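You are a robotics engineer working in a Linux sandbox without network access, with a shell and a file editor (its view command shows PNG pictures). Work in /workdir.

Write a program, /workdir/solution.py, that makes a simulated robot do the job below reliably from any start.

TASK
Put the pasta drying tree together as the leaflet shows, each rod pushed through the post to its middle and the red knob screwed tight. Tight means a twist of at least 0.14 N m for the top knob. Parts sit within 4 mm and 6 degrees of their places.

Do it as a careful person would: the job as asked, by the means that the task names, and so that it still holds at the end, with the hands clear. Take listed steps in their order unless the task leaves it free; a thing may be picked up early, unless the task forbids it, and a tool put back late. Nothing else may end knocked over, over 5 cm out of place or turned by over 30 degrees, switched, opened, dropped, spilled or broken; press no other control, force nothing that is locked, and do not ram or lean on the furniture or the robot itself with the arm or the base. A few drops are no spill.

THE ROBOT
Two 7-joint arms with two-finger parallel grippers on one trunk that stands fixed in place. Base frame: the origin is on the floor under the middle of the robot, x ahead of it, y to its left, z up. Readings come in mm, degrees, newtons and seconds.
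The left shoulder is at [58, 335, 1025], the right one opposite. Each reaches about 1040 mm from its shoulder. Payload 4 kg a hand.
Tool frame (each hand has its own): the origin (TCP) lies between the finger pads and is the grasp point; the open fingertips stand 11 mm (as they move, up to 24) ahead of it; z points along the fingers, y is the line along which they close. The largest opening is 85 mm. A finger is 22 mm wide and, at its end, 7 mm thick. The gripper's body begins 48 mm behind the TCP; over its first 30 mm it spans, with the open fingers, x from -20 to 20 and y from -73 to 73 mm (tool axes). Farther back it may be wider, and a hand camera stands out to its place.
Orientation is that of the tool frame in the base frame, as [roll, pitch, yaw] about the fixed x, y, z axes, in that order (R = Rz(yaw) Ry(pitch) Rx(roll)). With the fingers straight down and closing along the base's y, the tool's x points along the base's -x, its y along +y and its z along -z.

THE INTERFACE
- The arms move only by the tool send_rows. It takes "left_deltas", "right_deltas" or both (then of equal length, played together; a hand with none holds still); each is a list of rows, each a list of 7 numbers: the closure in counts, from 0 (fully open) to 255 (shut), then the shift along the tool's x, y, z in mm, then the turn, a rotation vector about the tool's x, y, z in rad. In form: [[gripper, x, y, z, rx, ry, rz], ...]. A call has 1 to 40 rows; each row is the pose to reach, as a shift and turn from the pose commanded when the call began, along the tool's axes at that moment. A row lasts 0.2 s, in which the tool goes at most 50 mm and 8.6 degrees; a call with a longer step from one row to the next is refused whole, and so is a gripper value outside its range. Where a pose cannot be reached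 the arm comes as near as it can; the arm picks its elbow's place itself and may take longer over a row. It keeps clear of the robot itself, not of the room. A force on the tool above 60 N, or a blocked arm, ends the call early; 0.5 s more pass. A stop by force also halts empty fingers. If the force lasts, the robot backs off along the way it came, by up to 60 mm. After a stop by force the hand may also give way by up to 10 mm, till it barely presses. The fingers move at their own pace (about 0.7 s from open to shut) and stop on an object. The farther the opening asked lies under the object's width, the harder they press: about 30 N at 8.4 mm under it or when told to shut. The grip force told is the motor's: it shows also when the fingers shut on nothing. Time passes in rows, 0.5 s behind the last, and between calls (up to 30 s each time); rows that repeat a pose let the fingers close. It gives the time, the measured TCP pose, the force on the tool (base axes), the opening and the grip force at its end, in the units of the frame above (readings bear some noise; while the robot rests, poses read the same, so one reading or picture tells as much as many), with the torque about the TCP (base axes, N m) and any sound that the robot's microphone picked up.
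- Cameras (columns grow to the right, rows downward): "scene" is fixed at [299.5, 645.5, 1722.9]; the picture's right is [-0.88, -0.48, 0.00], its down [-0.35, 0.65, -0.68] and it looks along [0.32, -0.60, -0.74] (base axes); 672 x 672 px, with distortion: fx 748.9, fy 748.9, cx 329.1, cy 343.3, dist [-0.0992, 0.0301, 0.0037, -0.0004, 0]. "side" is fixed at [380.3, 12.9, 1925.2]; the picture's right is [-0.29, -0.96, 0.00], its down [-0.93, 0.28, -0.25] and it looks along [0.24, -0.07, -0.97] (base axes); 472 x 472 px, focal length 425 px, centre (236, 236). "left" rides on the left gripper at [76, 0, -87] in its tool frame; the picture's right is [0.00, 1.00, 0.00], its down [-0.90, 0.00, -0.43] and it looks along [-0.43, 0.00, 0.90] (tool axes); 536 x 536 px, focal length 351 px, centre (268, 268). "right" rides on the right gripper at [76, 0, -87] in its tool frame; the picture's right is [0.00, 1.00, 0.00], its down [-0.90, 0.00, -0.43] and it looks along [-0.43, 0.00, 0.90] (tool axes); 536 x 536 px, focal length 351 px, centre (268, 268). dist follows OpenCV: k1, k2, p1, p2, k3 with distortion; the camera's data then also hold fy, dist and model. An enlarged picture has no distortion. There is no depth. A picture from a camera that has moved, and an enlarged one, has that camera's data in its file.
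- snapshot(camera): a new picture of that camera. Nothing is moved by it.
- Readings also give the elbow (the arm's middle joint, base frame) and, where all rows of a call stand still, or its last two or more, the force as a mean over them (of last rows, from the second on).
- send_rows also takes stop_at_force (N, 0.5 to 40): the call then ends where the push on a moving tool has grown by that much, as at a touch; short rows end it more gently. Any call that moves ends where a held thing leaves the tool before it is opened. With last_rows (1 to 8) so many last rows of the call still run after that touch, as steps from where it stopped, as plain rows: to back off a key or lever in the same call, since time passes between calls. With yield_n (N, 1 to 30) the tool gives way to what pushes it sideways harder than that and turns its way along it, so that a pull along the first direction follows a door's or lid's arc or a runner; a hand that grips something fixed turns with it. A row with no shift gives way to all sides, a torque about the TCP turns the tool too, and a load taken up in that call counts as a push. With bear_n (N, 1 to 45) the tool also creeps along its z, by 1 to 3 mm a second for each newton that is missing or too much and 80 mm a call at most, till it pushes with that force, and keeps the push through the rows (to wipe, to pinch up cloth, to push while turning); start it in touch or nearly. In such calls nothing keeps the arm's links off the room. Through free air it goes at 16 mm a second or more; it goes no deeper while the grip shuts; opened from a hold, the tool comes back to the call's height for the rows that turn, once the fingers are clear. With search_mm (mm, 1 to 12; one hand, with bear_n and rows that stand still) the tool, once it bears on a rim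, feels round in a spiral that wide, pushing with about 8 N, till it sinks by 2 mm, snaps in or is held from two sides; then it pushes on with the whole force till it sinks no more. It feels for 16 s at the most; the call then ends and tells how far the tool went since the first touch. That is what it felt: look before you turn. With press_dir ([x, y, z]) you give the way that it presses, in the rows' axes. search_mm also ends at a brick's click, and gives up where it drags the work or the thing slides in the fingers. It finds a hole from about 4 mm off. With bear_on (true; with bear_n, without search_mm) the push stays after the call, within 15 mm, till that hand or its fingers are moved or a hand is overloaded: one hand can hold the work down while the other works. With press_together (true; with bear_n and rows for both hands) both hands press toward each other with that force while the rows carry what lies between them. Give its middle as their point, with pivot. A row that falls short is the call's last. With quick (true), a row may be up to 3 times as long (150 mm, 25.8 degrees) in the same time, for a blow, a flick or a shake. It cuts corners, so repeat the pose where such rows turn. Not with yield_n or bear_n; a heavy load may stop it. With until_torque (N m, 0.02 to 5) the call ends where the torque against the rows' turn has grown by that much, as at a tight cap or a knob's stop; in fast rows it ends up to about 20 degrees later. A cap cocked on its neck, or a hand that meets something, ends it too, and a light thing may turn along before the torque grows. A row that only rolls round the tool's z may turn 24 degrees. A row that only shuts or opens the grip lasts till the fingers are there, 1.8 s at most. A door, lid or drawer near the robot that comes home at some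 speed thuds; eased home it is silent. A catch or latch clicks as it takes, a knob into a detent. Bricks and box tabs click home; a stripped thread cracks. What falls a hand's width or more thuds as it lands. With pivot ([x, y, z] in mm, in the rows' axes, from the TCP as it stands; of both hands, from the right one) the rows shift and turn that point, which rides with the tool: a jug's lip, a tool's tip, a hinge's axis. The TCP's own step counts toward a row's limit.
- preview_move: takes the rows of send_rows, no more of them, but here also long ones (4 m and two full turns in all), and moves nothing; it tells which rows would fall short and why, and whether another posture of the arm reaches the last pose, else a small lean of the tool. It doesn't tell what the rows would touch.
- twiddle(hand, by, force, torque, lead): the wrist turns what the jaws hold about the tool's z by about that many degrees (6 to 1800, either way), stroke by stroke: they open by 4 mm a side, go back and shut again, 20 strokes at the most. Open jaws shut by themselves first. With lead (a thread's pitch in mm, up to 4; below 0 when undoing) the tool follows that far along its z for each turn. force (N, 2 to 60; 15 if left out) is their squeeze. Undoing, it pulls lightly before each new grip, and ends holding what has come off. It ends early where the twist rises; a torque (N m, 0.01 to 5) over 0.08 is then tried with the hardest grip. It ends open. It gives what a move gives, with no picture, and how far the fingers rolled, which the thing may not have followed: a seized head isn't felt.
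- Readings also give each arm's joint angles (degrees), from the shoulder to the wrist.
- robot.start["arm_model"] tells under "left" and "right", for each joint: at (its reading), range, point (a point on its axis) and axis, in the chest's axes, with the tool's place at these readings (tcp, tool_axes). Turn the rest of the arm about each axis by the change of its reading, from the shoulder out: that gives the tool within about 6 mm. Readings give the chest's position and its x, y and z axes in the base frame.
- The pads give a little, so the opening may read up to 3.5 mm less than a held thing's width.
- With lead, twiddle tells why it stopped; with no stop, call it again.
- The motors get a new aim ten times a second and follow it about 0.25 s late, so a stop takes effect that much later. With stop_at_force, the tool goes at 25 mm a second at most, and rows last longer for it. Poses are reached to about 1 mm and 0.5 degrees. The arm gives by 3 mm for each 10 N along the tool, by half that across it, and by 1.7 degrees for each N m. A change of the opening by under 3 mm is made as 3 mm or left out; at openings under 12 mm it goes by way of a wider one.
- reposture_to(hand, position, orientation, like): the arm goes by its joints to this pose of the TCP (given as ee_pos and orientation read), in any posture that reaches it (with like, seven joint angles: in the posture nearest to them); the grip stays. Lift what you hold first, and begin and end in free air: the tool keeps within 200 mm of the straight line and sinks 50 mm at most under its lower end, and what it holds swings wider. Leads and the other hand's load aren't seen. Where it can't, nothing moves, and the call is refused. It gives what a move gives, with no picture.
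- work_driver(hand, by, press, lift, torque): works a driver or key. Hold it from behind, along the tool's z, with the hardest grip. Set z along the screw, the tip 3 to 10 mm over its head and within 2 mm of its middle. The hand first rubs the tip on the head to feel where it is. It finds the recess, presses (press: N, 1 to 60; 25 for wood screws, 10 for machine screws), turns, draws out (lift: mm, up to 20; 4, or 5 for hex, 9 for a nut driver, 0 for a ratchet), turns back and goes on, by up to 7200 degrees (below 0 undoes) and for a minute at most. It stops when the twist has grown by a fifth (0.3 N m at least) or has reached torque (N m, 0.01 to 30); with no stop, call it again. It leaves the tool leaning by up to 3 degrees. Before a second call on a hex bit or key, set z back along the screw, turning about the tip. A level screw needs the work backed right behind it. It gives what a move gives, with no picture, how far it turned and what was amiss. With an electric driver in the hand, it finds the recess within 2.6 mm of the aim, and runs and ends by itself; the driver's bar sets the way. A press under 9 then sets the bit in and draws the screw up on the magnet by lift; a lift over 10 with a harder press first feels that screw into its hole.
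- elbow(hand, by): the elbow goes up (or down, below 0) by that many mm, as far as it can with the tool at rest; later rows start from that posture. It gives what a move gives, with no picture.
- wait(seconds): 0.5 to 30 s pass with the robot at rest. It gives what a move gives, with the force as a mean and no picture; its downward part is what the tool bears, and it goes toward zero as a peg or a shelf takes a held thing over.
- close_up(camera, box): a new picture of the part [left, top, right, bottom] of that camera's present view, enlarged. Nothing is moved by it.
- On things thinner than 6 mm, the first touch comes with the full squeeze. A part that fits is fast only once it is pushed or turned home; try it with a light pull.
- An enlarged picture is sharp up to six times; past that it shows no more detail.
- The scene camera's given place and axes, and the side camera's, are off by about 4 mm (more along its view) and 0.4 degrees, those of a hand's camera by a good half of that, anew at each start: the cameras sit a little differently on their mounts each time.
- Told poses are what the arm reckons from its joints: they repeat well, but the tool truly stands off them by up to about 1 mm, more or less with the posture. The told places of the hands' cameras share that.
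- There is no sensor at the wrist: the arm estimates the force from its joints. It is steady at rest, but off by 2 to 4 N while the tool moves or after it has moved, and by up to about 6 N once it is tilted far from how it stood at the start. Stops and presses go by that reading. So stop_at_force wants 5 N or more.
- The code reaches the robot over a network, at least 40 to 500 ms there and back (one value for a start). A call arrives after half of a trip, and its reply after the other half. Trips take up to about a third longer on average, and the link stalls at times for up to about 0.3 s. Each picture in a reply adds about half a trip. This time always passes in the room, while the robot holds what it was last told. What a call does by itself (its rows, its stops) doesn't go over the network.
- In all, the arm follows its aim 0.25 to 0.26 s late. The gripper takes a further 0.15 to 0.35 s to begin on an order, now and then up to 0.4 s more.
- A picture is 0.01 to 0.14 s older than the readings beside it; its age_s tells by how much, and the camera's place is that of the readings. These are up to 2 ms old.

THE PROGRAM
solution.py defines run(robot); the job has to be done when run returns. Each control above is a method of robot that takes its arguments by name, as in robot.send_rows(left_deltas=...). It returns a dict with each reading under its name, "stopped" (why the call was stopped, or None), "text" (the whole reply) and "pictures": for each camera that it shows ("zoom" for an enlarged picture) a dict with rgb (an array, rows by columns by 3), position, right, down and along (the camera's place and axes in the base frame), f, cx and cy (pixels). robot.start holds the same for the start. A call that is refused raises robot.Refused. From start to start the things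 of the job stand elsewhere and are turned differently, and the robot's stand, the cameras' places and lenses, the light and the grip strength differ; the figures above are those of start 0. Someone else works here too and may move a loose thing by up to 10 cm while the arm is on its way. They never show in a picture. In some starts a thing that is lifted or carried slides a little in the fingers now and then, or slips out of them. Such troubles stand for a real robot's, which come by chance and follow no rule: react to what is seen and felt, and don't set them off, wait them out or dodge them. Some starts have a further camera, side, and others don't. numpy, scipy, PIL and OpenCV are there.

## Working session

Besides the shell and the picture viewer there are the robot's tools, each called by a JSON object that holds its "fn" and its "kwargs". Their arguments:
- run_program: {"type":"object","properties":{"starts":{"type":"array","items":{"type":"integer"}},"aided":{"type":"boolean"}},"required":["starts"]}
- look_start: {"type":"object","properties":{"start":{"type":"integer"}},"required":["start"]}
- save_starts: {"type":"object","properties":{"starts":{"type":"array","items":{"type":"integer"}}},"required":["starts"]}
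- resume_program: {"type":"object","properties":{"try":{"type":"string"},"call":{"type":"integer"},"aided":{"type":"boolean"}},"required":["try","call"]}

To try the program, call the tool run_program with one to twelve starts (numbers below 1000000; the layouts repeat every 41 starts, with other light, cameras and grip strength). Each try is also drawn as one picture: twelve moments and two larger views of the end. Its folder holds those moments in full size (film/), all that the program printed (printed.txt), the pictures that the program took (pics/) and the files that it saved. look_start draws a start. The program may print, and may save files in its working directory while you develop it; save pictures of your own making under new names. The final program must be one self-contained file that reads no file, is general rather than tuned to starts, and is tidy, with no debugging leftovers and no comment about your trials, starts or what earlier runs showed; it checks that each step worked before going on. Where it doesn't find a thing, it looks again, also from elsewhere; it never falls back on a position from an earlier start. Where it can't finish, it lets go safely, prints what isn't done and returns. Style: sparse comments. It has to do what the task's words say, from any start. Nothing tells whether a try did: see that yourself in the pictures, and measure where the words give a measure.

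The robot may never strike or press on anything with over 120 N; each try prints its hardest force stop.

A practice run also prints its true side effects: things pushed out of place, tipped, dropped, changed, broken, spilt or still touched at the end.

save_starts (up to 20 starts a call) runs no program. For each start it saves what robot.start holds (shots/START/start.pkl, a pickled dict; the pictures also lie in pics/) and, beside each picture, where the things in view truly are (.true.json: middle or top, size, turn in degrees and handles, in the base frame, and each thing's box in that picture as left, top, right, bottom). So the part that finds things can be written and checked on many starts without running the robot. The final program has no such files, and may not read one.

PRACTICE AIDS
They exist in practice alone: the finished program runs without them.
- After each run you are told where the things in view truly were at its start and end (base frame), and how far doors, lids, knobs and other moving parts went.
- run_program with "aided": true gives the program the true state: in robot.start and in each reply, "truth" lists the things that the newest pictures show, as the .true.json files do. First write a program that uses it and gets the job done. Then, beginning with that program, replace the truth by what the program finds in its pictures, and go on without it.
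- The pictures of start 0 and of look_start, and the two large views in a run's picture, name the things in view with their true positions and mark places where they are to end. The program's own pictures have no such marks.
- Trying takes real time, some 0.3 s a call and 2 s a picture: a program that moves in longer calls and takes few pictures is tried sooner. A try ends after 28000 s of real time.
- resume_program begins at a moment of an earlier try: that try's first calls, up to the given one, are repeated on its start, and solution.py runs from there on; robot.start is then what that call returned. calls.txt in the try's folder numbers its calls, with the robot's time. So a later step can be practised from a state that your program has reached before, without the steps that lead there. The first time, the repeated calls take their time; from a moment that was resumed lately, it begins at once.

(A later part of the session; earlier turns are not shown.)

```bash
cd /workdir && cat src/a_geo.py src/b_parts.py src/c_arm.py
```

```text
"""Puts the pasta drying tree together: post into the foot, eight rods from the bottom up, knob on top."""
import itertools
import warnings
from collections import namedtuple
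from contextlib import suppress
from functools import partial

import cv2
import numpy as np
from scipy.spatial.transform import Rotation

warnings.filterwarnings('ignore', 'Gimbal lock')

X, Y, UP = np.eye(3)

# Sizes in mm. A part's frame has z along its axis: the foot's and a board's lie in their top faces,
# the post's and the knob's in their lower ends, a rod's in its middle.
TABLE = 740.0
BOARD_HALF, BOARD_HEIGHT, CRADLE_HEIGHT = (150.0, 130.0), 10.0, 14.0
FOOT_HALF, FOOT_HEIGHT, SOCKET_DEPTH = 80.0, 30.0, 24.0
POST_HALF, POST_LENGTH, STUD = 16.0, 250.0, 12.0
HOLES = [85.0 + 20 * i for i in range(8)]
ROD_HALF, ROD_RADIUS = 140.0, 5.0
KNOB_RADIUS, KNOB_WAIST, KNOB_HEIGHT, THREAD = 18.0, 24.0, 40.0, 1.25
KNOB_NECK = [(0, 12), (14.3, 12)]
KNOB_HEAD = [(14.3, 12), (19, 17.4), (30, 18), (37, 14.2), (40, 7)]


class Trouble(Exception):
    """A step didn't work out."""


class NoWay(Trouble):
    """A hand can't get to a pose."""


class Missing(Trouble):
    """A part isn't where it was looked for."""


# ---------------------------------------------------------------- geometry

def unit(v):
    v = np.asarray(v, float)
    return v / np.linalg.norm(v, axis=-1, keepdims=True)


def heading(angle):
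    return np.array([np.cos(np.radians(angle)), np.sin(np.radians(angle)), 0.0])


def bearing(v):
    return np.degrees(np.arctan2(v[1], v[0]))


def wrap(angle, period=360):
    return (angle + period / 2) % period - period / 2


def turn(axis, angle):
    return Rotation.from_rotvec(unit(axis) * np.radians(angle)).as_matrix()


def pose(place=(0, 0, 0), axes=np.eye(3)):
    T = np.eye(4)
    T[:3, :3], T[:3, 3] = axes, place
    return T


def frame(place, z, x=(.001, 0, -1)):
    z = unit(z)
    x = unit(x - np.dot(x, z) * z)
    return pose(place, np.column_stack([x, np.cross(z, x), z]))


def stance(place, course, pitch):
    """A tool pose that points along a course, pitched down, with the camera on top."""
    c, s = np.cos(np.radians(pitch)), np.sin(np.radians(pitch))
    return frame(place, c * heading(course) - s * UP, s * heading(course) + c * UP)


def inv(T):
    return np.linalg.inv(T)


def apply(T, points):
    return np.asarray(points, float) @ T[:3, :3].T + T[:3, 3]


def shifted(T, shift):
    return pose(T[:3, 3] + shift, T[:3, :3])


def along(T, distance):
    return shifted(T, distance * T[:3, 2])


def turned(T, axis, angle, pivot):
    R = turn(axis, angle)
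    return pose(pivot - R @ pivot, R) @ T


def nudged(T, twist):
    """T moved by a shift (mm) and a turn (degrees) in its own axes."""
    return T @ pose(twist[:3], Rotation.from_rotvec(np.radians(twist[3:6])).as_matrix())


def twist_between(A, B):
    D = inv(A) @ B
    return np.r_[D[:3, 3], np.degrees(Rotation.from_matrix(D[:3, :3]).as_rotvec())]


def apart(A, B):
    twist = twist_between(A, B)
    return np.linalg.norm(twist[:3]), np.linalg.norm(twist[3:])


def tilt(T):
    return np.degrees(np.arccos(np.clip(T[2, 2], -1, 1)))


def squared_up(T, like):
    """The quarter turn of an upright frame that comes nearest to another frame."""
    course = bearing(like[:3, 0])
    return pose(T[:3, 3], turn(UP, course + wrap(bearing(T[:3, 0]) - course, 90)))


def between(start, stops, step, angle, ease=False):
    poses = []
    for stop in stops:
        far, wide = apart(start, stop)
        n = max(1, int(np.ceil(max(far / step, wide / angle) * (1.6 if ease else 1))))
        shares = np.arange(1, n + 1) / n
        twist = twist_between(start, stop)
        poses += [nudged(start, twist * share) for share in ((1 - np.cos(np.pi * shares)) / 2 if ease else shares)]
        start = stop
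    return poses


def block(T, low, high):
    low, high = np.array(low, float), np.array(high, float)
    return T @ pose((low + high) / 2), np.abs(high - low) / 2


def placed(T, blocks, growth=0.0):
    return [(T @ B, half + growth) for B, half in blocks]


def skin(blocks, spacing=9.0):
    """Points on the edges and faces of boxes; coarser on big ones."""
    points = []
    for T, half in blocks:
        pitch = max(spacing, half.min() / 2)
        grid = np.array(list(itertools.product(*[np.linspace(-h, h, int(2 * h / pitch) + 2) for h in half])))
        points.append(apply(T, grid[(np.abs(grid) > half - 1e-6).any(1)]))
    return np.vstack(points)


def clearance(poses, points, blocks, most=60.0):
    """For each pose, the least distance from the points that ride on it to any of the boxes."""
    centre = (points.min(0) + points.max(0)) / 2
    radius = np.linalg.norm(points - centre, axis=1).max()
    least = np.full(len(poses), most)
    for T, half in blocks:
        local = inv(T) @ np.asarray(poses)
        near = np.linalg.norm(np.maximum(np.abs(local[:, :3, :3] @ centre + local[:, :3, 3]) - half, 0), axis=1)
        near = near < radius + least
        if near.any():
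            gaps = np.abs(local[near, :3, :3] @ points.T + local[near, :3, 3:]) - half[:, None]
            least[near] = np.minimum(least[near], gaps.max(1).min(1))
    return least


def unhidden(eye, points, blocks):
    free = np.ones(len(points), bool)
    for T, half in blocks:
        start = apply(inv(T), eye)
        if (np.abs(start) > half + 3).any():
            way = apply(inv(T), points) - start + 1e-9
            a, b = (-half - 1 - start) / way, (half + 1 - start) / way
            enter, leave = np.minimum(a, b).max(1), np.maximum(a, b).min(1)
            free &= ~((enter < leave) & (enter > 0) & (enter < 1))
    return free
# ---------------------------------------------------------------- parts

# How a hand holds a part that stands upright: at what height, pitched how far, how deep between the pads
# and how far off the part's axis.
Hold = namedtuple('Hold', 'height pitch sink rise', defaults=(12.0, 0.0))


def gripping(hold, spin):
    return along(stance(hold.height * UP - hold.rise * heading(spin), spin, hold.pitch), -hold.sink)


def stroke(a, b, spacing=6.0, trim=2.0):
    """Rows of point and tangent along a straight edge."""
    a, b = np.array(a, float), np.array(b, float)
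    length = np.linalg.norm(b - a)
    steps = np.linspace(trim, length - trim, int(length / spacing) + 2)[:, None]
    return np.hstack([a + steps * unit(b - a), 0 * steps + unit(b - a)])


def ring(centre, u, v, radius, n=12):
    a = np.linspace(0, 2 * np.pi, n, endpoint=False)[:, None]
    return np.hstack([centre + radius * (np.cos(a) * u + np.sin(a) * v), np.cos(a) * v - np.sin(a) * u])


def box_edges(box, eye, spacings):
    corners, edges = np.array(box, float), []
    facing = np.array([eye < corners[0], eye > corners[1]])
    for k, spacing in enumerate(spacings):
        i, j = (k + 1) % 3, (k + 2) % 3
        for s, t in itertools.product((0, 1), repeat=2):
            if spacing and (facing[s, i] or facing[t, j]):
                a, b = corners.copy()
                a[i], a[j] = b[i], b[j] = corners[s, i], corners[t, j]
                edges.append(stroke(a, b, spacing))
    return np.vstack(edges)


def hole_axis(i):
    return X if i % 2 else Y


class Part:
    """A thing with a pose, boxes that enclose it, and the edges that it shows to an eye in its own frame."""
    centre, boxes, askew, riders = 0.0, [], 5.0, ()
    give = (3, .4, 3, .4, 4, .6)

    def __init__(self, T):
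        self.pose = T

    @property
    def middle(self):
        return apply(self.pose, self.centre * UP)

    @property
    def axis(self):
        return self.pose[:3, 2]

    def blocks(self, T=None):
        return [block(self.pose if T is None else T, low, high) for low, high in self.boxes]

    def corners(self, T=None):
        return apply(self.pose if T is None else T, list(itertools.product(*zip(*self.boxes[0]))))

    def frames(self):
        return [self.pose]

    def settle(self):
        """Lays a part that nearly rests on a level surface right onto it."""
        T = self.frames()[0]
        upward = max(np.vstack([T[:3, :3].T, -T[:3, :3].T]), key=lambda v: v[2])
        lean = np.degrees(np.arccos(min(upward[2], 1)))
        if lean < self.askew:
            T = turned(T, np.cross(upward, UP) + 1e-9, lean, self.middle)
            drop = min(TABLE + np.array(self.levels) - self.corners(T)[:, 2].min(), key=abs)
            self.pose = shifted(T, drop * UP) if abs(drop) < 5.5 else self.pose


class Foot(Part):
    name, play = 'foot', (2, 2, .3, 0, 0, 1)
    boxes = [((-FOOT_HALF, -FOOT_HALF, -FOOT_HEIGHT), (FOOT_HALF, FOOT_HALF, 0))]

    def outline(self, eye):
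        return box_edges(self.boxes[0], eye, (6, 6, 6))


class Board(Part):
    boxes = [(-np.r_[BOARD_HALF, BOARD_HEIGHT], np.r_[BOARD_HALF, 0])]
    boxes += [((x - 7, -48, 0), (x + 7, 122, 20)) for x in (-80, 80)]

    def outline(self, eye):
        return box_edges(self.boxes[0], eye, (10, 10, 0))


class Post(Part):
    name, centre, width, opening, levels = 'post', POST_LENGTH / 2, 2 * POST_HALF, 58.0, (0, BOARD_HEIGHT)
    boxes = [((-POST_HALF, -POST_HALF, 0), (POST_HALF, POST_HALF, POST_LENGTH)),
             ((-4, -4, POST_LENGTH), (4, 4, POST_LENGTH + STUD))]
    play = (2, 2, .5, .4, .4, 1)
    spins = (0, 90, 180, 270)
    slips = (0, 12, 1.5), (2, 18, 1.5), (4, 14, .7)
    holds = [Hold(115, 0), Hold(100, 0), Hold(125, -8), Hold(150, -15), Hold(125, 20), Hold(140, 40),
             Hold(150, 140), Hold(150, 160), Hold(170, 180), Hold(110, -40), Hold(110, -25), Hold(110, 205)]

    def outline(self, eye):
        edges = [box_edges(self.boxes[0], eye, (3, 3, 6))]
        for i, height in enumerate(HOLES):
            out = hole_axis(i) * np.sign(eye @ hole_axis(i))
            centre = POST_HALF * out + height * UP
            if unit(eye - centre) @ out > .4:
                edges.append(ring(centre, UP, np.cross(out, UP), 5.5))
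        # From above, the knob can hide the post; its top rods still show where it is.
        for i in range(8 - len(self.riders), 8) if eye[2] - POST_LENGTH > np.linalg.norm(eye[:2]) else ():
            across = ROD_RADIUS * unit(np.cross(eye - HOLES[i] * UP, hole_axis(i)))
            edges += [stroke(*(HOLES[i] * UP + s * across + t * reach * hole_axis(i) for reach in (20, 60)), 3)
                      for s, t in itertools.product((-1, 1), repeat=2)]
        return np.vstack(edges)


class Rod(Part):
    name, width, opening, askew = 'rod', 2 * ROD_RADIUS, 28.0, 1.5
    levels = (0, BOARD_HEIGHT, BOARD_HEIGHT + CRADLE_HEIGHT)
    boxes = [((-ROD_RADIUS, -ROD_RADIUS, -ROD_HALF), (ROD_RADIUS, ROD_RADIUS, ROD_HALF))]
    spins = (0, -15, 15, -30, 30)
    slips = (0, 12, 1), (4, 20, .4)
    holds = [Hold(height, pitch, 12, rise) for rise in (0, 7, 13) for height, pitch in (
        (-45, -50), (-45, -38), (-65, -50), (-65, -38), (-45, -24), (-72, -24), (-100, -50), (-100, -38))]
    pushes = [Hold(height, -50) for height in (-45, -80, -115, 70, 10)]
    pushes += [Hold(-127, pitch) for pitch in (-78, -65, -55)] + [Hold(-110, pitch) for pitch in (-30, 0)]

    def frames(self):
        return [frame(self.middle, s * self.axis) for s in (1, -1)]

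    def outline(self, eye):
        toward = unit(eye * [1, 1, 0])
        across = np.cross(UP, toward)
        edges = [stroke(s * ROD_RADIUS * across - ROD_HALF * UP, s * ROD_RADIUS * across + ROD_HALF * UP, 6, 5)
                 for s in (-1, 1)]
        for s in (-1, 1):
            rims = [s * ROD_HALF * UP + t * 3 * toward for t in (-1, 1)]
            rims += [s * (ROD_HALF - 3) * UP + t * ROD_RADIUS * toward for t in (-1, 1)]
            rim = max(rims, key=lambda p: s * (p[2] - eye[2]) / (np.linalg.norm(eye[:2]) - p @ toward))
            edges.append(stroke(rim - 1.5 * across, rim + 1.5 * across, .5, 0))
        return np.vstack(edges)


class Knob(Part):
    name, centre, width, opening, askew = 'knob', 22.0, 2 * KNOB_RADIUS, 52.0, 8.0
    levels = (0, BOARD_HEIGHT, FOOT_HEIGHT)
    boxes = [((-KNOB_RADIUS, -KNOB_RADIUS, 0), (KNOB_RADIUS, KNOB_RADIUS, KNOB_HEIGHT))]
    give = (3, .4, 3, 2, 4, .6)
    spins = range(0, 360, 15)
    slips = (0, 12, 1.5), (2, 18, 1.5), (4, 36, 4)
    holds = [Hold(KNOB_WAIST, pitch) for pitch in (55, 45, 35, 65, 25, 15, 5, 125, 135, 145, 115, 155, 165, 175)]
    holds += [Hold(KNOB_WAIST - 3, pitch) for pitch in (210, 220, 235, -30, -40, -55, -15, 195)]
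    rims = [np.vstack([ring(z * UP, X, Y, radius, 36)[:, :3] for z, radius in profile])
            for profile in (KNOB_NECK, KNOB_HEAD)]

    def frames(self):
        return [frame(self.pose[:3, 3], self.axis)]

    def outline(self, eye):
        lens = inv(frame(eye, KNOB_WAIST * UP - eye))

        def drawn(points):
            p = apply(lens, points)
            return (p[:, :2] / p[:, 2:] * np.linalg.norm(eye)).astype(np.float32)
        hulls = [rims[cv2.convexHull(drawn(rims), returnPoints=False)[:, 0]] for rims in self.rims]
        edges = []
        for hull, other in (hulls, hulls[::-1]):
            loop = np.vstack([hull, hull[:1]])
            run = np.r_[0, np.cumsum(np.linalg.norm(np.diff(drawn(loop), axis=0), axis=1) + 1e-6)]
            at = np.arange(0, run[-1], 1.5)
            k = np.searchsorted(run, at, 'right') - 1
            way = loop[k + 1] - loop[k]
            points = loop[k] + way * ((at - run[k]) / np.diff(run)[k])[:, None]
            border = drawn(other)
            clear = [cv2.pointPolygonTest(border, p.tolist(), True) < -1 for p in drawn(points)]
            edges.append(np.hstack([points, unit(way + 1e-9)])[clear])
        return np.vstack(edges)
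# ---------------------------------------------------------------- arms

UPPER_ARM, FOREARM, HAND = 420.8, 314.4, 309.5
LIMITS = np.array([[-170, 170], [-121, 121], [-150, 150], [10, 140], [-140, 140], [-112, 112], [-168, 168]])
SIGNS = {'left': np.array([-1, 1, 1, 1, 1, 1, 1]), 'right': np.array([1, 1, -1, 1, -1, 1, -1])}
CAMERA = pose((76, 0, -87), np.array([[0, 1, 0], [-.9026, 0, -.4305], [-.4305, 0, .9026]]).T)
WIDE = 85.0


def aim(target, course, elevation, distance, roll=0.0):
    """A tool pose whose camera looks down at a target, which shows a little above the picture's middle."""
    sight = stance(target, course, elevation)[:3, 2]
    T = stance(target - distance * sight, course, elevation + 11)
    return turned(frame(T[:3, 3], T[:3, 2], T[:3, 1]), sight, roll, T[:3, 3]) @ inv(CAMERA)


def link(a, b, radius):
    return block(frame(a, b - a), (-radius, -radius, 0), (radius, radius, np.linalg.norm(b - a)))


def hand_blocks(gap):
    tip, y, span = 24 - 13 * (gap / WIDE) ** 2, gap / 2, 62 + 13 * gap / WIDE
    boxes = [((-20, -span, -98), (20, span, -50)), ((-38, -38, -160), (38, 38, -85)),
             ((-57, -22, -120), (-35, 22, -80)), ((66, -14, -114), (97, 14, -82)),
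             ((35, -50, -160), (80, 50, -138)), ((-50, -50, -360), (50, 50, -160))]
    for s in (-1, 1):
        boxes += [((-11, s * y, tip - 12), (11, s * (y + 8), tip)),
                  ((-11, s * y, tip - 48), (11, s * (y + 14), tip - 12)),
                  ((-19, s * y, tip - 70), (19, s * (y + 32), tip - 48))]
    return [block(np.eye(4), a, b) for a, b in boxes]


def zyz(M):
    return np.stack([np.arctan2(M[:, 1, 2], M[:, 0, 2]), np.arccos(np.clip(M[:, 2, 2], -1, 1)),
                     np.arctan2(M[:, 2, 1], -M[:, 2, 0])], -1)


class Arm:
    def __init__(self, robot, name, readings):
        self.robot, self.name, self.readings = robot, name, readings
        self.side = 1 if name == 'left' else -1
        self.shoulder = np.array(readings['chest position']) + [60, 332 * self.side, 0]
        self.rest = stance([470, 470 * self.side, 1090], -15 * self.side, 55)
        self.goal, self.opening = self.pose, WIDE
        self.mount = np.eye(4)
        self.held = self.grip = self.source = self.exit = None
        self.barred = []

    def read(self, key):
        return np.array(self.readings[f'{self.name}_{key}'], float)

    @property
    def pose(self):
        return pose(self.read('ee_pos'), Rotation.from_euler('xyz', self.read('orientation'), degrees=True).as_matrix())

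    @property
    def gap(self):
        return float(self.read('finger_gap'))

    @property
    def joints(self):
        return self.read('joint angles')

    @property
    def cramped(self):
        return (np.clip(self.joints, *LIMITS.T) != self.joints).any()

    def grips(self, part):
        return -4 < self.gap - part.width < 3

    def links(self, joints):
        """For rows of joint angles, the frames at the far ends of the upper arm, the forearm and the hand."""
        angles, frames = joints * SIGNS[self.name], [np.tile(pose(self.shoulder), (len(joints), 1, 1))]
        for order, some, length in (('ZYZ', angles[:, :3], UPPER_ARM), ('Y', angles[:, 3:4], FOREARM),
                                    ('ZYZ', angles[:, 4:], HAND)):
            T = frames[-1].copy()
            T[:, :3, :3] = T[:, :3, :3] @ Rotation.from_euler(order, some, degrees=True).as_matrix()
            frames.append(T @ pose(length * UP))
        return frames[1], frames[2], frames[3] * [-1, -1, 1, 1]

    def postures(self, T):
        """Joint angles that reach T, and how comfortable each is (below 0: of no use)."""
        line = T[:3, 3] - HAND * T[:3, 2] - self.shoulder
        reach = np.linalg.norm(line)
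        bend = (reach ** 2 - UPPER_ARM ** 2 - FOREARM ** 2) / (2 * UPPER_ARM * FOREARM)
        if abs(bend) >= 1:
            return np.zeros((1, 7)), np.array([-99.0])
        axis = line / reach
        top = unit(UP - axis[2] * axis)
        swivel = np.radians(np.arange(-120, 121, 6))[:, None]
        run = (UPPER_ARM ** 2 + reach ** 2 - FOREARM ** 2) / (2 * reach)
        elbow = run * axis + np.sqrt(UPPER_ARM ** 2 - run ** 2) * (
            np.cos(swivel) * top + np.sin(swivel) * np.cross(axis, top))
        upper, fore = elbow / UPPER_ARM, (line - elbow) / FOREARM
        hinge = unit(np.cross(upper, fore))
        first = zyz(np.stack([np.cross(hinge, upper), hinge, upper], -1))
        wrist = zyz(np.stack([np.cross(hinge, fore), hinge, fore], 1) @ T[:3, :3] * [-1, -1, 1])
        joints = np.vstack([np.column_stack([first, np.full(len(first), np.arccos(bend)), w])
                            for w in (wrist, wrist * [1, -1, 1] + [np.pi, 0, np.pi])])
        joints = wrap(np.degrees(joints) * SIGNS[self.name])
        room = np.minimum(joints - LIMITS[:, 0], LIMITS[:, 1] - joints).min(1)
        return joints, np.minimum(room, np.tile(np.minimum(elbow[:, 2] + 100, elbow[:, 1] * self.side + 200), 2) / 5)

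    def comfort(self, *poses):
        return min(self.postures(T)[1].max() for T in poses)

    def ease(self, poses):
        """The postures for the first pose, and how comfortable the arm stays as it goes on through the others."""
        first, least = self.postures(poses[0])
        joints = first
        for T in poses[1:]:
            options, comfort = self.postures(T)
            nearest = np.linalg.norm(joints[:, None] - options, axis=2).argmin(1)
            joints, least = options[nearest], np.minimum(least, comfort[nearest])
        return first, least

    def shuns(self, *poses):
        """How often the hand has found no way to poses like these."""
        return sum((np.array(apart(T, barred)) < (45, 12)).all() for T in poses for barred in self.barred)

    def hand(self):
        """The hand's boxes in the tool's frame, with what it holds."""
        return hand_blocks(self.held.width) + self.held.blocks(self.grip) if self.held else hand_blocks(self.opening)

    def blocks(self):
        T = self.pose
        wrist, elbow = T[:3, 3] - HAND * T[:3, 2], self.read('elbow')
        return placed(T, hand_blocks(max(self.gap, 0))) + [link(elbow, wrist, 55), link(self.shoulder, elbow, 60)]

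    def carrying(self, T):
        """The tool pose that brings the held part to T."""
        return T @ inv(self.held.pose) @ self.goal

    def rows(self, poses):
        rows, last = [], np.zeros(3)
        for T in poses:
            twist = twist_between(self.goal, T)
            spin = np.radians(twist[3:])
            last = min(spin, spin - 2 * np.pi * unit(spin + 1e-12), key=lambda v: np.linalg.norm(v - last))
            rows.append([int(round(255 - 3 * self.opening)), *twist[:3].tolist(), *last.tolist()])
        return {self.name + '_deltas': rows}

    def note(self, reply, goal):
        self.readings.update(reply)
        self.goal = self.pose if reply['stopped'] or 'out of reach' in reply['text'] else goal
        if self.held and not self.grips(self.held):
            raise Trouble(f'the {self.held.name} slipped out of the {self.name} hand')
        if self.held:
            self.held.pose = self.pose @ self.grip
        return reply['stopped']

    def play(self, poses, **options):
        """Runs through the poses; returns why the arm was stopped, if it was."""
        for i in range(0, len(poses), 40):
            piece = poses[i:i + 40]
            stopped = self.note(self.robot.send_rows(**self.rows(piece), **options), piece[-1])
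            if stopped:
                return stopped
        return None

    def go(self, *stops, step=45.0):
        stopped = self.play(between(self.goal, stops, min(step, 35) if self.held else step, 8, ease=True))
        if stopped:
            raise Trouble(f'the {self.name} hand was stopped ({stopped})')
        if (np.array(apart(self.pose, stops[-1])) > (8, 4)).any():
            raise NoWay(f"the {self.name} hand didn't get where it was sent")

    def feel(self, stop, force, step=4.0):
        return self.play(between(self.goal, [stop], step, 2), stop_at_force=force)

    def jaws(self, opening):
        self.opening = opening
        self.play([self.goal])

    def bend(self, joints, goal=None):
        """Goes straight by the joints, in pieces along which the tool keeps near a line."""
        if not self.held and abs(self.gap - self.opening) > 5:
            self.jaws(self.opening)
        steps = np.linspace(self.joints, joints, 9)
        tools = self.links(steps)[2]
        path = tools[:, :3, 3]
        bow = np.linalg.norm(path - np.linspace(path[0], path[-1], 9), axis=1).max()
        if bow > 110 or path[:, 2].min() < path[[0, -1], 2].min() - 30 or np.ptp(steps, axis=0).max() > 90:
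            self.bend(steps[4])
            return self.bend(joints, goal)
        T = tools[-1] if goal is None else goal
        try:
            reply = self.robot.reposture_to(
                hand=self.name, position=T[:3, 3].tolist(), like=joints.tolist(),
                orientation=Rotation.from_matrix(T[:3, :3]).as_euler('xyz', degrees=True).tolist())
        except self.robot.Refused:
            raise NoWay(f"the {self.name} arm can't change its posture") from None
        if self.note(reply, T):
            raise Trouble(f'the {self.name} arm was stopped while it changed its posture')

    def follows(self, stops):
        for step, angle in ((70, 15), (140, 30), (300, 60)):
            poses = between(self.goal, stops, step, angle)
            if len(poses) <= 40:
                return 'fall short' not in self.robot.preview_move(**self.rows(poses))['text']
        return False
```

```bash
cd /workdir && cat src/d_vis.py src/e_find.py
```

```text
# ---------------------------------------------------------------- fitting outlines to pictures

class View:
    """A picture of a hand's camera, with the things that may hide others in it."""

    def __init__(self, picture, arm, things):
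        self.rgb = np.asarray(picture['rgb'], np.float32)
        self.size = self.rgb.shape[0]
        self.lens = np.array([[picture['f'], 0, picture['cx'] - .5], [0, picture['f'], picture['cy'] - .5], [0, 0, 1]])
        self.arm, self.tool = arm, arm.pose
        self.seat = inv(self.tool) @ pose(picture['position'], np.column_stack(
            [picture['right'], picture['down'], picture['along']]))
        self.screens = [(thing, box) for thing in things for box in thing.blocks()]
        self.slopes = {}

    @property
    def camera(self):
        return self.tool @ self.arm.mount @ self.seat

    @property
    def eye(self):
        return self.camera[:3, 3]

    def project(self, points, camera=None):
        p = apply(inv(self.camera if camera is None else camera), points) @ self.lens.T
        return p[..., :2] / np.maximum(p[..., 2:], 1)

    def scale(self, points):
        return self.lens[0, 0] / np.maximum(apply(inv(self.camera), points)[..., 2], 20)

    def ray(self, pixel):
        return unit(self.camera[:3, :3] @ inv(self.lens) @ np.r_[pixel, 1])

    def sees(self, part, points):
        uv = self.project(points)
        return ((uv > 3) & (uv < self.size - 4)).all(1) & unhidden(
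            self.eye, points, [box for thing, box in self.screens if thing not in (part, *part.riders)])

    def normals(self, T, edges):
        way = self.project(apply(T, edges[:, :3] + edges[:, 3:])) - self.project(apply(T, edges[:, :3]))
        return unit(way + 1e-9)[:, ::-1] * [1, -1]

    def edges(self, part, T):
        """The points of a part's outline that are in sight, and the outline's normals in the picture."""
        edges = part.outline(apply(inv(T), self.eye))
        edges = edges[self.sees(part, apply(T, edges[:, :3]))]
        return edges[:, :3], self.normals(T, edges)

    def flat(self, T, half, step):
        """The picture laid out on the x-y plane of T."""
        n = 2 * int(half / step) + 1
        grid = np.array([[step, 0, -step * (n // 2)], [0, step, -step * (n // 2)], [0, 0, 0], [0, 0, 1]])
        return cv2.warpPerspective(self.rgb, self.lens @ (inv(self.camera) @ T @ grid)[:3], (n, n),
                                   flags=cv2.INTER_LINEAR | cv2.WARP_INVERSE_MAP)

    def contrast(self, uv, normals, blur):
        """The size of the colour step across a line through each pixel."""
        blur = max(1.0, round(blur * 2) / 2)
        if blur not in self.slopes:
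            soft = cv2.GaussianBlur(self.rgb, (0, 0), blur) * (blur * 1.45 / 8)
            self.slopes[blur] = cv2.Sobel(soft, -1, 1, 0), cv2.Sobel(soft, -1, 0, 1)
        uv, normals = uv.astype(np.float32), normals.astype(np.float32)
        gx, gy = (cv2.remap(g, uv, None, cv2.INTER_LINEAR) for g in self.slopes[blur])
        return np.linalg.norm(gx * normals[..., :1] + gy * normals[..., 1:], axis=-1)


def sweep(views, part, axes, *ranges, blur=1.0):
    """Tries every mix of (twist index, reach, step) about the axes, and leaves the part where it fits best."""
    twists = np.zeros((1, 6))
    for index, reach, step in ranges:
        values = np.arange(-int(reach / step), int(reach / step) + 1) * step
        twists = (twists[:, None] + values[:, None] * np.eye(6)[index]).reshape(-1, 6)
    turns = Rotation.from_rotvec(np.radians(twists[:, 3:])).as_matrix()
    local = inv(axes) @ part.pose
    score = -1e-4 * np.abs(twists).sum(1)
    for view in views:
        points, normals = view.edges(part, part.pose)
        if len(points):
            soft = blur * np.median(view.scale(apply(part.pose, points)))
            for some in np.array_split(np.arange(len(twists)), len(twists) // 2000 + 1):
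                moved = apply(local, points) @ turns[some].transpose(0, 2, 1) + twists[some, None, :3]
                step = view.contrast(view.project(moved, inv(axes) @ view.camera), normals, soft)
                score[some] += (step / (step + 25)).sum(1)
    part.pose = nudged(axes, twists[score.argmax()]) @ local


def rodlike(core, *sides):
    """From 0 to 1, how much a colour stands out from those beside it as pale wood does."""
    def shades(colour):
        red, green, blue = np.moveaxis(colour, -1, 0)
        return np.log(red + green + 40), 2 * (red - blue) / (red + 30)
    (light, warmth), (lights, warmths) = shades(core), shades(np.array(sides))
    ridge = np.maximum(light - lights.max(0), warmth - 1.7 * warmths.max(0))
    return np.clip(ridge / .2, 0, 1) * (core[..., 0] > core[..., 2] + 6)


def slide(views, rod, reach, bias):
    """Moves a rod along itself to where the pictures show two ends and no break between them."""
    half, shifts = int(ROD_HALF), np.arange(-reach, reach + 1)
    run, span = np.arange(-reach - half - 8, reach + half + 9), np.abs(np.arange(-half - 8, half + 9)) - half
    line, score = rod.middle + run[:, None] * rod.axis, -bias * np.minimum(np.abs(shifts) / 8, 1)
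    ends = np.clip(1 - np.abs(span + .5) / 3, 0, 1) / 3 - (span < -6) / 6
    for view in views:
        across = np.arange(-10, 11)[:, None, None] * unit(np.cross(view.eye - rod.middle, rod.axis))
        strip = cv2.remap(view.rgb, view.project(line + across).astype(np.float32), None, cv2.INTER_LINEAR)
        seen = np.convolve(view.sees(rod, line), np.ones(7), 'same') == 7
        soft = np.log(cv2.GaussianBlur(strip, (0, 0), 1)[7:14] + 20)
        change = np.roll(soft, 2, 1) - np.roll(soft, -2, 1)
        change = np.linalg.norm(change - .75 * change.mean(2, keepdims=True), axis=2).mean(0)
        breaks = np.maximum(1.5 * change / (change + .06) - .5, 0) * seen
        wood = (rodlike(strip[8:13].mean(0), strip[:3].mean(0), strip[-3:].mean(0)) - .3) * seen
        score += np.convolve(breaks, ends, 'valid') + .015 * np.convolve(wood, span < 0, 'valid')
    rod.pose = along(rod.pose, shifts[score.argmax()])


def match(view, part, T, reach):
    """Pairs outline points with the nearest clear edges. Returns the pairs and how many points were in sight."""
    points, normals = view.edges(part, T)
    if not len(points):
        return (points, normals, normals, np.zeros(0)), 0
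    uv, scale = view.project(apply(T, points)), view.scale(apply(T, points))
    ticks = np.linspace(-1, 1, 41)
    span = (reach * scale + 1.5)[:, None]
    step = view.contrast(uv[:, None] + (span * ticks)[..., None] * normals[:, None], normals[:, None],
                         .3 * np.median(scale))
    step = cv2.GaussianBlur(step, (5, 1), 1)
    peaks = (step[:, 1:-1] >= step[:, :-2]) & (step[:, 1:-1] > step[:, 2:]) & (step[:, 1:-1] > 5)
    k = (peaks * step[:, 1:-1] * (1 - .7 * ticks[1:-1] ** 2)).argmax(1) + 1
    a, b, c = (step[np.arange(len(k)), k + d] for d in (-1, 0, 1))
    offset = ticks[k] + .025 * (c - a) / np.maximum(2 * b - a - c, 1e-6)
    ok = peaks.any(1)
    found = uv + span * offset[:, None] * normals
    return (points[ok], normals[ok], found[ok], scale[ok]), len(points)


def misses(view, pairs, T, camera=None):
    points, normals, found, scale = pairs
    return ((view.project(apply(T, points), camera) - found) * normals).sum(1) / scale


def share(view, part, T):
    """How much of a part's outline lies on edges in a picture."""
    pairs, total = match(view, part, T, 1.2)
    return (np.abs(misses(view, pairs, T)) < .5 + .4 / pairs[3]).sum() / max(total, 30)


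def solve(residuals, x, noise):
    """Robust least squares; each unknown is counted in units of how far it may be off."""
    r = residuals(x)
    J = np.column_stack([(residuals(x + .01 * e) - r) / .01 for e in np.eye(len(x))])
    step = np.zeros(len(x))
    for _ in range(12):
        weight = .25 / (noise ** 2 + (r + J @ step) ** 2)
        step = -np.linalg.solve(J.T * weight @ J + np.eye(len(x)), J.T * weight @ r + x)
    return x + step


def polish(views, *fits, slack=0.0, reaches=(2.5, 1.5, 1.0)):
    """Fits each (part, axes, spread in mm and degrees) to the edges; a camera may stand off its told place by
    the slack. Returns the shares that fit, by part and view."""
    spread = np.concatenate([fit[2] for fit in fits] + [[slack] * 3] * len(views))
    basis = np.diag(spread)[np.flatnonzero(spread)]
    starts = [inv(axes) @ part.pose for part, axes, _ in fits]

    def poses(x):
        return [nudged(fit[1], twist) @ start
                for fit, start, twist in zip(fits, starts, (x @ basis)[:6 * len(fits)].reshape(-1, 6))]

    def sights(x):
        return [(view, fit[0], shifted(T, shift)) for fit, T in zip(fits, poses(x))
                for view, shift in zip(views, (x @ basis)[6 * len(fits):].reshape(-1, 3))]

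    def residuals(x):
        return np.concatenate([misses(view, pairs, T) for (view, _, T), pairs in zip(sights(x), found)])
    x = np.zeros(len(basis))
    for reach in reaches:
        found = [match(*sight, reach)[0] for sight in sights(x)]
        x = solve(residuals, x, reach / 3)
    for fit, T in zip(fits, poses(x)):
        fit[0].pose = T
    return np.reshape([share(*sight) for sight in sights(x)], (len(fits), -1))


def track(views, part, axes, spread, *ranges, slack=0.0):
    """Fits a part where it is taken to be, unless a search finds a clearly better place. Returns its shares."""
    told, fits = part.pose, []
    for search in ((), ranges):
        part.pose = told
        sweep(views, part, axes, *search, blur=1.3)
        if isinstance(part, Rod):
            slide(views, part, 40, .8)
        shares = polish(views, (part, axes, spread), slack=slack)[0]
        fits.append((shares[0] + shares[1:].sum() / 2 - .08 * bool(search), shares, part.pose))
    _, shares, part.pose = max(fits, key=lambda fit: fit[0])
    return shares


def fit_held(views, base, part, tool):
    """Fits a part in the jaws together with what it goes into. Returns their shares in the first view."""
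    pads = apply(inv(part.pose), along(tool, 12)[:3, 3])[2]
    jaws = frame(apply(part.pose, pads * UP), part.axis, np.cross(tool[:3, 1], part.axis))
    track(views, base, base.pose, base.play, (0, 9, 1), (1, 9, 1), (5, 3, 1), slack=1)
    track(views, part, jaws, part.give, *part.slips, slack=1)
    return polish(views, (base, base.pose, base.play), (part, jaws, part.give), slack=1)[:, 0]


def refit(views, part, reach, swing):
    """Follows a resting part that may have shifted or turned a little. Returns the share that fits in each view."""
    sweep(views, part, pose(part.middle), (0, reach, 1.5), (1, reach, 1.5), (5, swing, .75), blur=1.5)
    return polish(views, (part, pose(part.middle), (3, 3, 0, 0, 0, min(swing, 2))), slack=1)[0]


def calibrate(views, foot):
    """Finds how a hand's camera truly sits, and where the foot is, from that camera's views of it."""
    arm = views[0].arm
    spread = np.r_[2.5, 2.5, 2.5, .3, .3, .3, 5, 5, .7, 2, [.35] * 3 * len(views)]

    def unpack(x):
        x = x * spread
        T = nudged(foot.pose, np.r_[x[6:9], 0, 0, x[9]])
        return nudged(CAMERA, x[:6]) @ inv(CAMERA), T, [shifted(T, slack) for slack in x[10:].reshape(-1, 3)]

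    def residuals(x):
        mount, _, places = unpack(x)
        return np.concatenate([misses(view, pairs, T, view.tool @ mount @ view.seat)
                               for view, pairs, T in zip(views, found, places)])
    x, seen = np.zeros(len(spread)), []
    for view in views:
        guess = Foot(foot.pose)
        sweep([view], guess, guess.pose, (0, 14, 1), (1, 14, 1), (2, 6, 2))
        polish([view], (guess, guess.pose, (5, 5, 3, .5, .5, 2)))
        seen.append(guess.pose)
    for noise in (1.0, .4, .3):
        found = [match(view, foot, T, 1.2)[0] for view, T in zip(views, seen)]
        x = solve(residuals, x, noise)
        arm.mount, place, seen = unpack(x)
    if min(share(view, foot, T) for view, T in zip(views, seen)) < .55:
        arm.mount = np.eye(4)
        raise Trouble(f"the {arm.name} camera's views of the foot don't agree")
    foot.pose = pose(np.r_[place[:2, 3], foot.pose[2, 3]], place[:3, :3])
# ---------------------------------------------------------------- finding the parts

def mean_over(image, length, width):
    return cv2.blur(image, (2 * int(length / 4) + 1, 2 * int(width / 4) + 1))


def slid(image, dx, dy):
    return np.roll(image, (-int(round(dy / 2)), -int(round(dx / 2))), (0, 1))


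def scan(view, height, angles, respond, count, gap, fan=25):
    """The best places and courses for a pattern in a level plane, at 2 mm a pixel."""
    sight = view.ray(np.array([.5, .3]) * view.size)
    centre = view.eye + sight * (height - view.eye[2]) / sight[2]
    hits = []
    for angle in angles:
        T = pose(centre, turn(UP, angle))
        score = respond(view.flat(T, 490, 2.0))[85:-85, 85:-85].copy()
        for _ in range(count):
            v, u = np.unravel_index(score.argmax(), score.shape)
            hits.append((score[v, u], T @ pose(np.r_[2.0 * (np.array([u, v]) - len(score) // 2), 0])))
            score[max(v - gap[1] // 2, 0):v + gap[1] // 2 + 1, max(u - gap[0] // 2, 0):u + gap[0] // 2 + 1] = -9
    best = []
    for score, T in sorted(hits, key=lambda hit: -hit[0]):
        if score > 0 and len(best) < count and not any(
                (np.abs(t[:2]) < gap).all() and abs(wrap(t[5], 180)) <= fan
                for t in (twist_between(B, T) for _, B in best)):
            best.append((score, T))
    return best


def foot_response(image):
    white = np.log(image.min(2) + 20)
    inside, outside = mean_over(white, 130, 18), mean_over(white, 110, 8)
    inner, outer = mean_over(white, 18, 130), mean_over(white, 8, 110)
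    rims = [slid(inside, 0, s * 66) for s in (-1, 1)] + [slid(inner, s * 66, 0) for s in (-1, 1)]
    beyond = [slid(outside, 0, s * 90) for s in (-1, 1)] + [slid(outer, s * 90, 0) for s in (-1, 1)]
    darkest = np.min(rims, 0)
    return np.tanh(darkest - np.array(beyond)).mean(0) + .5 * np.tanh(darkest - mean_over(white, 24, 24))


def hole_response(image):
    core = mean_over(np.log(image[..., 0] + 20), 5, 5)
    around = np.min([slid(core, 10 * x, 10 * y) for x, y in ((1, 0), (-1, 0), (0, 1), (0, -1))], 0)
    wood = mean_over((image[..., 0] - image[..., 2]) / (image[..., 0] + 20), 200, 20)
    dark = cv2.dilate(np.minimum(around - core, .5), np.ones((3, 3)))
    row = [slid(dark, x, 0) for x in (-60, -20, 20, 60)]
    return (np.sum(row, 0) - np.max(row, 0)) / 3 * (wood > .08)


def rod_response(image):
    core = mean_over(image, 9, 5)
    ridge = rodlike(core, slid(core, 0, 9), slid(core, 0, -9))
    beyond = mean_over(ridge, 20, 1)
    return mean_over(ridge, 276, 1) - .1 * (slid(beyond, 156, 0) + slid(beyond, -156, 0))


def board_response(image):
    wood = np.clip((image[..., 0] - image[..., 2]) / (image[..., 0] + 20) / .25, 0, 1)
    a, b = BOARD_HALF
    long, short = mean_over(wood, 1.8 * a, 10), mean_over(wood, 10, 1.8 * b)
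    steps = [slid(long, 0, s * (b - 8)) - slid(long, 0, s * (b + 12)) for s in (-1, 1)]
    steps += [slid(short, s * (a - 8), 0) - slid(short, s * (a + 12), 0) for s in (-1, 1)]
    return np.mean(steps, 0) * mean_over(wood, 1.8 * a, 1.8 * b)


def shown_twice(shares, least=.5):
    return np.sort(shares)[-2] > least


def find_foot(views):
    fits = []
    for view in views:
        for _, T in scan(view, TABLE + FOOT_HEIGHT, range(0, 90, 10), foot_response, 2, (60, 60), 90):
            foot = Foot(T)
            sweep([view], foot, T, (0, 12, 2), (1, 12, 2), (5, 24, 1.5), blur=2)
            if share(view, foot, foot.pose) > .25:
                sweep(views, foot, foot.pose, (0, 8, 2), (1, 8, 2), blur=2)
                shares = polish(views, (foot, foot.pose, (5, 5, 0, 0, 0, 3)), slack=3)[0]
                if shown_twice(shares):
                    fits.append((shares.sum(), foot))
    return max(fits, key=lambda fit: fit[0], default=(0, None))[1]


def find_boards(views, foot):
    hits = [hit for view in views
            for hit in scan(view, TABLE + BOARD_HEIGHT, range(0, 180, 4), board_response, 2, (150, 150), 90)]
    boards = []
    for score, T in sorted(hits, key=lambda hit: -hit[0]):
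        if score > .4 and len(boards) < 2 and all(apart(T, board.pose)[0] > 220 for board in boards):
            cradle_side = np.sign(T[:3, 1] @ (T[:3, 3] - foot.middle))
            boards.append(Board(frame(T[:3, 3], UP, cradle_side * T[:3, 0])))
            refit(views, boards[-1], 15, 3)
    return boards


def lying_fits(views, kind, T):
    """Fits for a rod or the post that was guessed from the first view: level on each surface, then at any slant."""
    eye = views[0].eye
    for level in kind.levels[::-1]:
        bar = kind(T)
        bar.pose = shifted(T, (bar.middle - eye) * (TABLE + level + kind.width / 2 - T[2, 3]) / (T[2, 3] - eye[2]))
        sweep(views[:1], bar, frame(bar.middle, bar.axis), (1, 5, 1), (2, 12, 1), (3, 2, .25))
        yield bar, refit(views, bar, 3, 1)
    bar = kind(T)

    def axes():
        return frame(bar.middle, bar.axis, eye - bar.middle)
    sweep(views[:1], bar, axes(), (1, 6, 1), (3, 3, .3))
    sweep(views, bar, axes(), (0, 42, 2), (4, 20, .8), blur=1.5)
    sweep(views, bar, axes(), (2, 30, .7))
    shares = polish(views, (bar, axes(), (3, 3, 3, 1.5, 1.5, 4 * (kind is Post))), slack=.5)[0]
    if bar.corners()[:, 2].min() > TABLE - 8:
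        yield bar, shares


def ridge(view, rod):
    """How much a rod's place in a picture looks like a rod."""
    across = np.cross(view.eye - rod.middle, rod.axis)
    image = view.flat(frame(rod.middle, np.cross(rod.axis, across), rod.axis), 170, 2.0)
    return rod_response(image)[84:87, 85].max()


def same_line(view, rod, other):
    normal = unit(np.cross(other.axis, other.middle - view.eye))
    ends = apply(rod.pose, [-100 * UP, 100 * UP])
    return np.abs((ends - view.eye) @ normal).max() < 9 and np.linalg.norm(rod.middle - other.middle) < 150


def find_rods(views, fitted, heights):
    """Rods other than the fitted ones, the clearest first."""
    fits = []
    for height, k in itertools.product(heights, range(len(views))):
        order = views[k:] + views[:k]
        for score, T in scan(order[0], height, range(0, 180, 2), rod_response, 12, (140, 8)):
            guess = Rod(frame(T[:3, 3], T[:3, 0]))
            known = fitted + [rod for clear, rod, _ in fits if clear > .93]
            if score < .45 or any(same_line(order[0], guess, rod) for rod in known):
                continue
            for rank, (rod, shares) in enumerate(lying_fits(order, Rod, guess.pose)):
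                ridges = np.array([ridge(view, rod) for view in order]) * (shares > .35)
                best = np.argsort(ridges)[-2:]
                if ridges[best].min() > .62:
                    fits.append((ridges[best].mean() - .01 * rank ** 2, rod, [order[i] for i in best]))
                if ridges[best].min() > .95 and shares[best].min() > .5:
                    break
    rods = []
    for clear, rod, best in sorted(fits, key=lambda fit: -fit[0]):
        if clear > .62 and not any(same_line(view, rod, known) for known in fitted + rods for view in best):
            rods.append(rod)
    return rods


def find_post(views):
    fits = []
    for k in range(len(views)):
        order = views[k:] + views[:k]
        for score, T in scan(order[0], TABLE + BOARD_HEIGHT + Post.width, range(0, 180, 3), hole_response, 2, (60, 12)):
            for way, odd in itertools.product((1, -1), (0, 1)) if score > .12 else ():
                lying = frame(T[:3, 3] - POST_HALF * UP, way * T[:3, 0])
                guess = nudged(lying, (0, 0, -np.mean(HOLES[odd::2]), 0, 0, 90 - 90 * odd))
                fits += [(np.sort(shares)[-3:].sum(), post) for post, shares in lying_fits(order, Post, guess)
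                         if shown_twice(shares)]
        if k and fits:
            break
    return max(fits, key=lambda fit: fit[0], default=(0, None))[1]


def red_mask(view):
    red, rest = view.rgb[..., 0], view.rgb[..., 1:]
    mask = (red > 1.55 * rest.max(2) + 8) & (rest[..., 0] < 1.25 * rest[..., 1] + 12)
    return cv2.morphologyEx(mask.astype(np.uint8), cv2.MORPH_CLOSE, np.ones((3, 3)))


def red_spots(views):
    """Places where two or more views show a red patch of the knob's size, the surest first."""
    blobs = []
    for view in views:
        _, _, stats, middles = cv2.connectedComponentsWithStats(red_mask(view))
        blobs.append([(middle, area) for middle, area in zip(middles[1:], stats[1:, cv2.CC_STAT_AREA]) if area > 40])

    def likeness(view, found, place):
        uv, radius = view.project(place), KNOB_RADIUS * view.scale(place)
        return max([1 - abs(np.log(area / np.pi / radius ** 2)) for middle, area in found
                    if np.linalg.norm(uv - middle) < .5 * radius] + [0])
    spots = []
    for (a, ours), (b, theirs) in itertools.combinations(zip(views, blobs), 2):
        for (p, _), (q, _) in itertools.product(ours, theirs):
            u, v = a.ray(p), b.ray(q)
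            s, t = np.linalg.lstsq(np.column_stack([u, -v]), b.eye - a.eye, rcond=None)[0]
            place = (a.eye + s * u + b.eye + t * v) / 2
            if TABLE + 5 < place[2] < TABLE + 320:
                likes = [likeness(view, found, place) for view, found in zip(views, blobs)]
                if shown_twice(likes, .1):
                    spots.append((sum(likes), place))
    return [place for _, place in sorted(spots, key=lambda spot: -spot[0])]


def centred(patch):
    rows, columns = np.nonzero(patch)
    return np.roll(patch, (60 - int(rows.mean() + .5), 60 - int(columns.mean() + .5)), (0, 1)) if len(rows) else patch


def orient_knob(views, place):
    """The knob at about a place, turned as close views show it."""
    axes = np.array([np.sqrt(1 - z * z) * heading(137.5 * i) + z * UP for i, z in enumerate(np.linspace(-1, 1, 300))])
    guesses = [Knob(along(frame(place, axis), -Knob.centre)) for axis in axes]
    overlap = np.zeros(len(guesses))
    for view in views:
        zoom, uv = 1.5 / view.scale(place), view.project(place)
        patch = cv2.warpAffine(red_mask(view), np.column_stack([zoom * np.eye(2), 60 - zoom * uv]), (120, 120))
        patch = centred(cv2.drawContours(patch, cv2.findContours(patch, cv2.RETR_EXTERNAL, cv2.CHAIN_APPROX_NONE)[0],
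                                         -1, 1, cv2.FILLED))
        for i, guess in enumerate(guesses):
            drawn = np.zeros_like(patch)
            for rims in Knob.rims:
                points = (view.project(apply(guess.pose, rims[::2])) - uv) * zoom + 60
                cv2.fillConvexPoly(drawn, cv2.convexHull(np.int32(16 * points)), 1, shift=4)
            drawn = centred(drawn)
            overlap[i] += (drawn & patch).sum() / (drawn | patch).sum()
    tries = [guesses[0], guesses[-1]]
    for _ in range(5):
        tries.append(Knob(guesses[overlap.argmax()].pose))
        overlap[axes @ tries[-1].axis > .85] = 0
    fits = []
    for knob in tries:
        sweep(views, knob, pose(place), (0, 9, 1.5), (1, 9, 1.5), (2, 9, 1.5), blur=1.2)
        shares = polish(views, (knob, along(knob.pose, knob.centre), (4, 4, 4, 12, 12, 0)), slack=1,
                        reaches=(3, 2.5, 1.5, 1))[0]
        if shown_twice(shares, .55):
            fits.append((shares.sum(), knob))
    return max(fits, key=lambda fit: fit[0], default=(0, None))[1]
```

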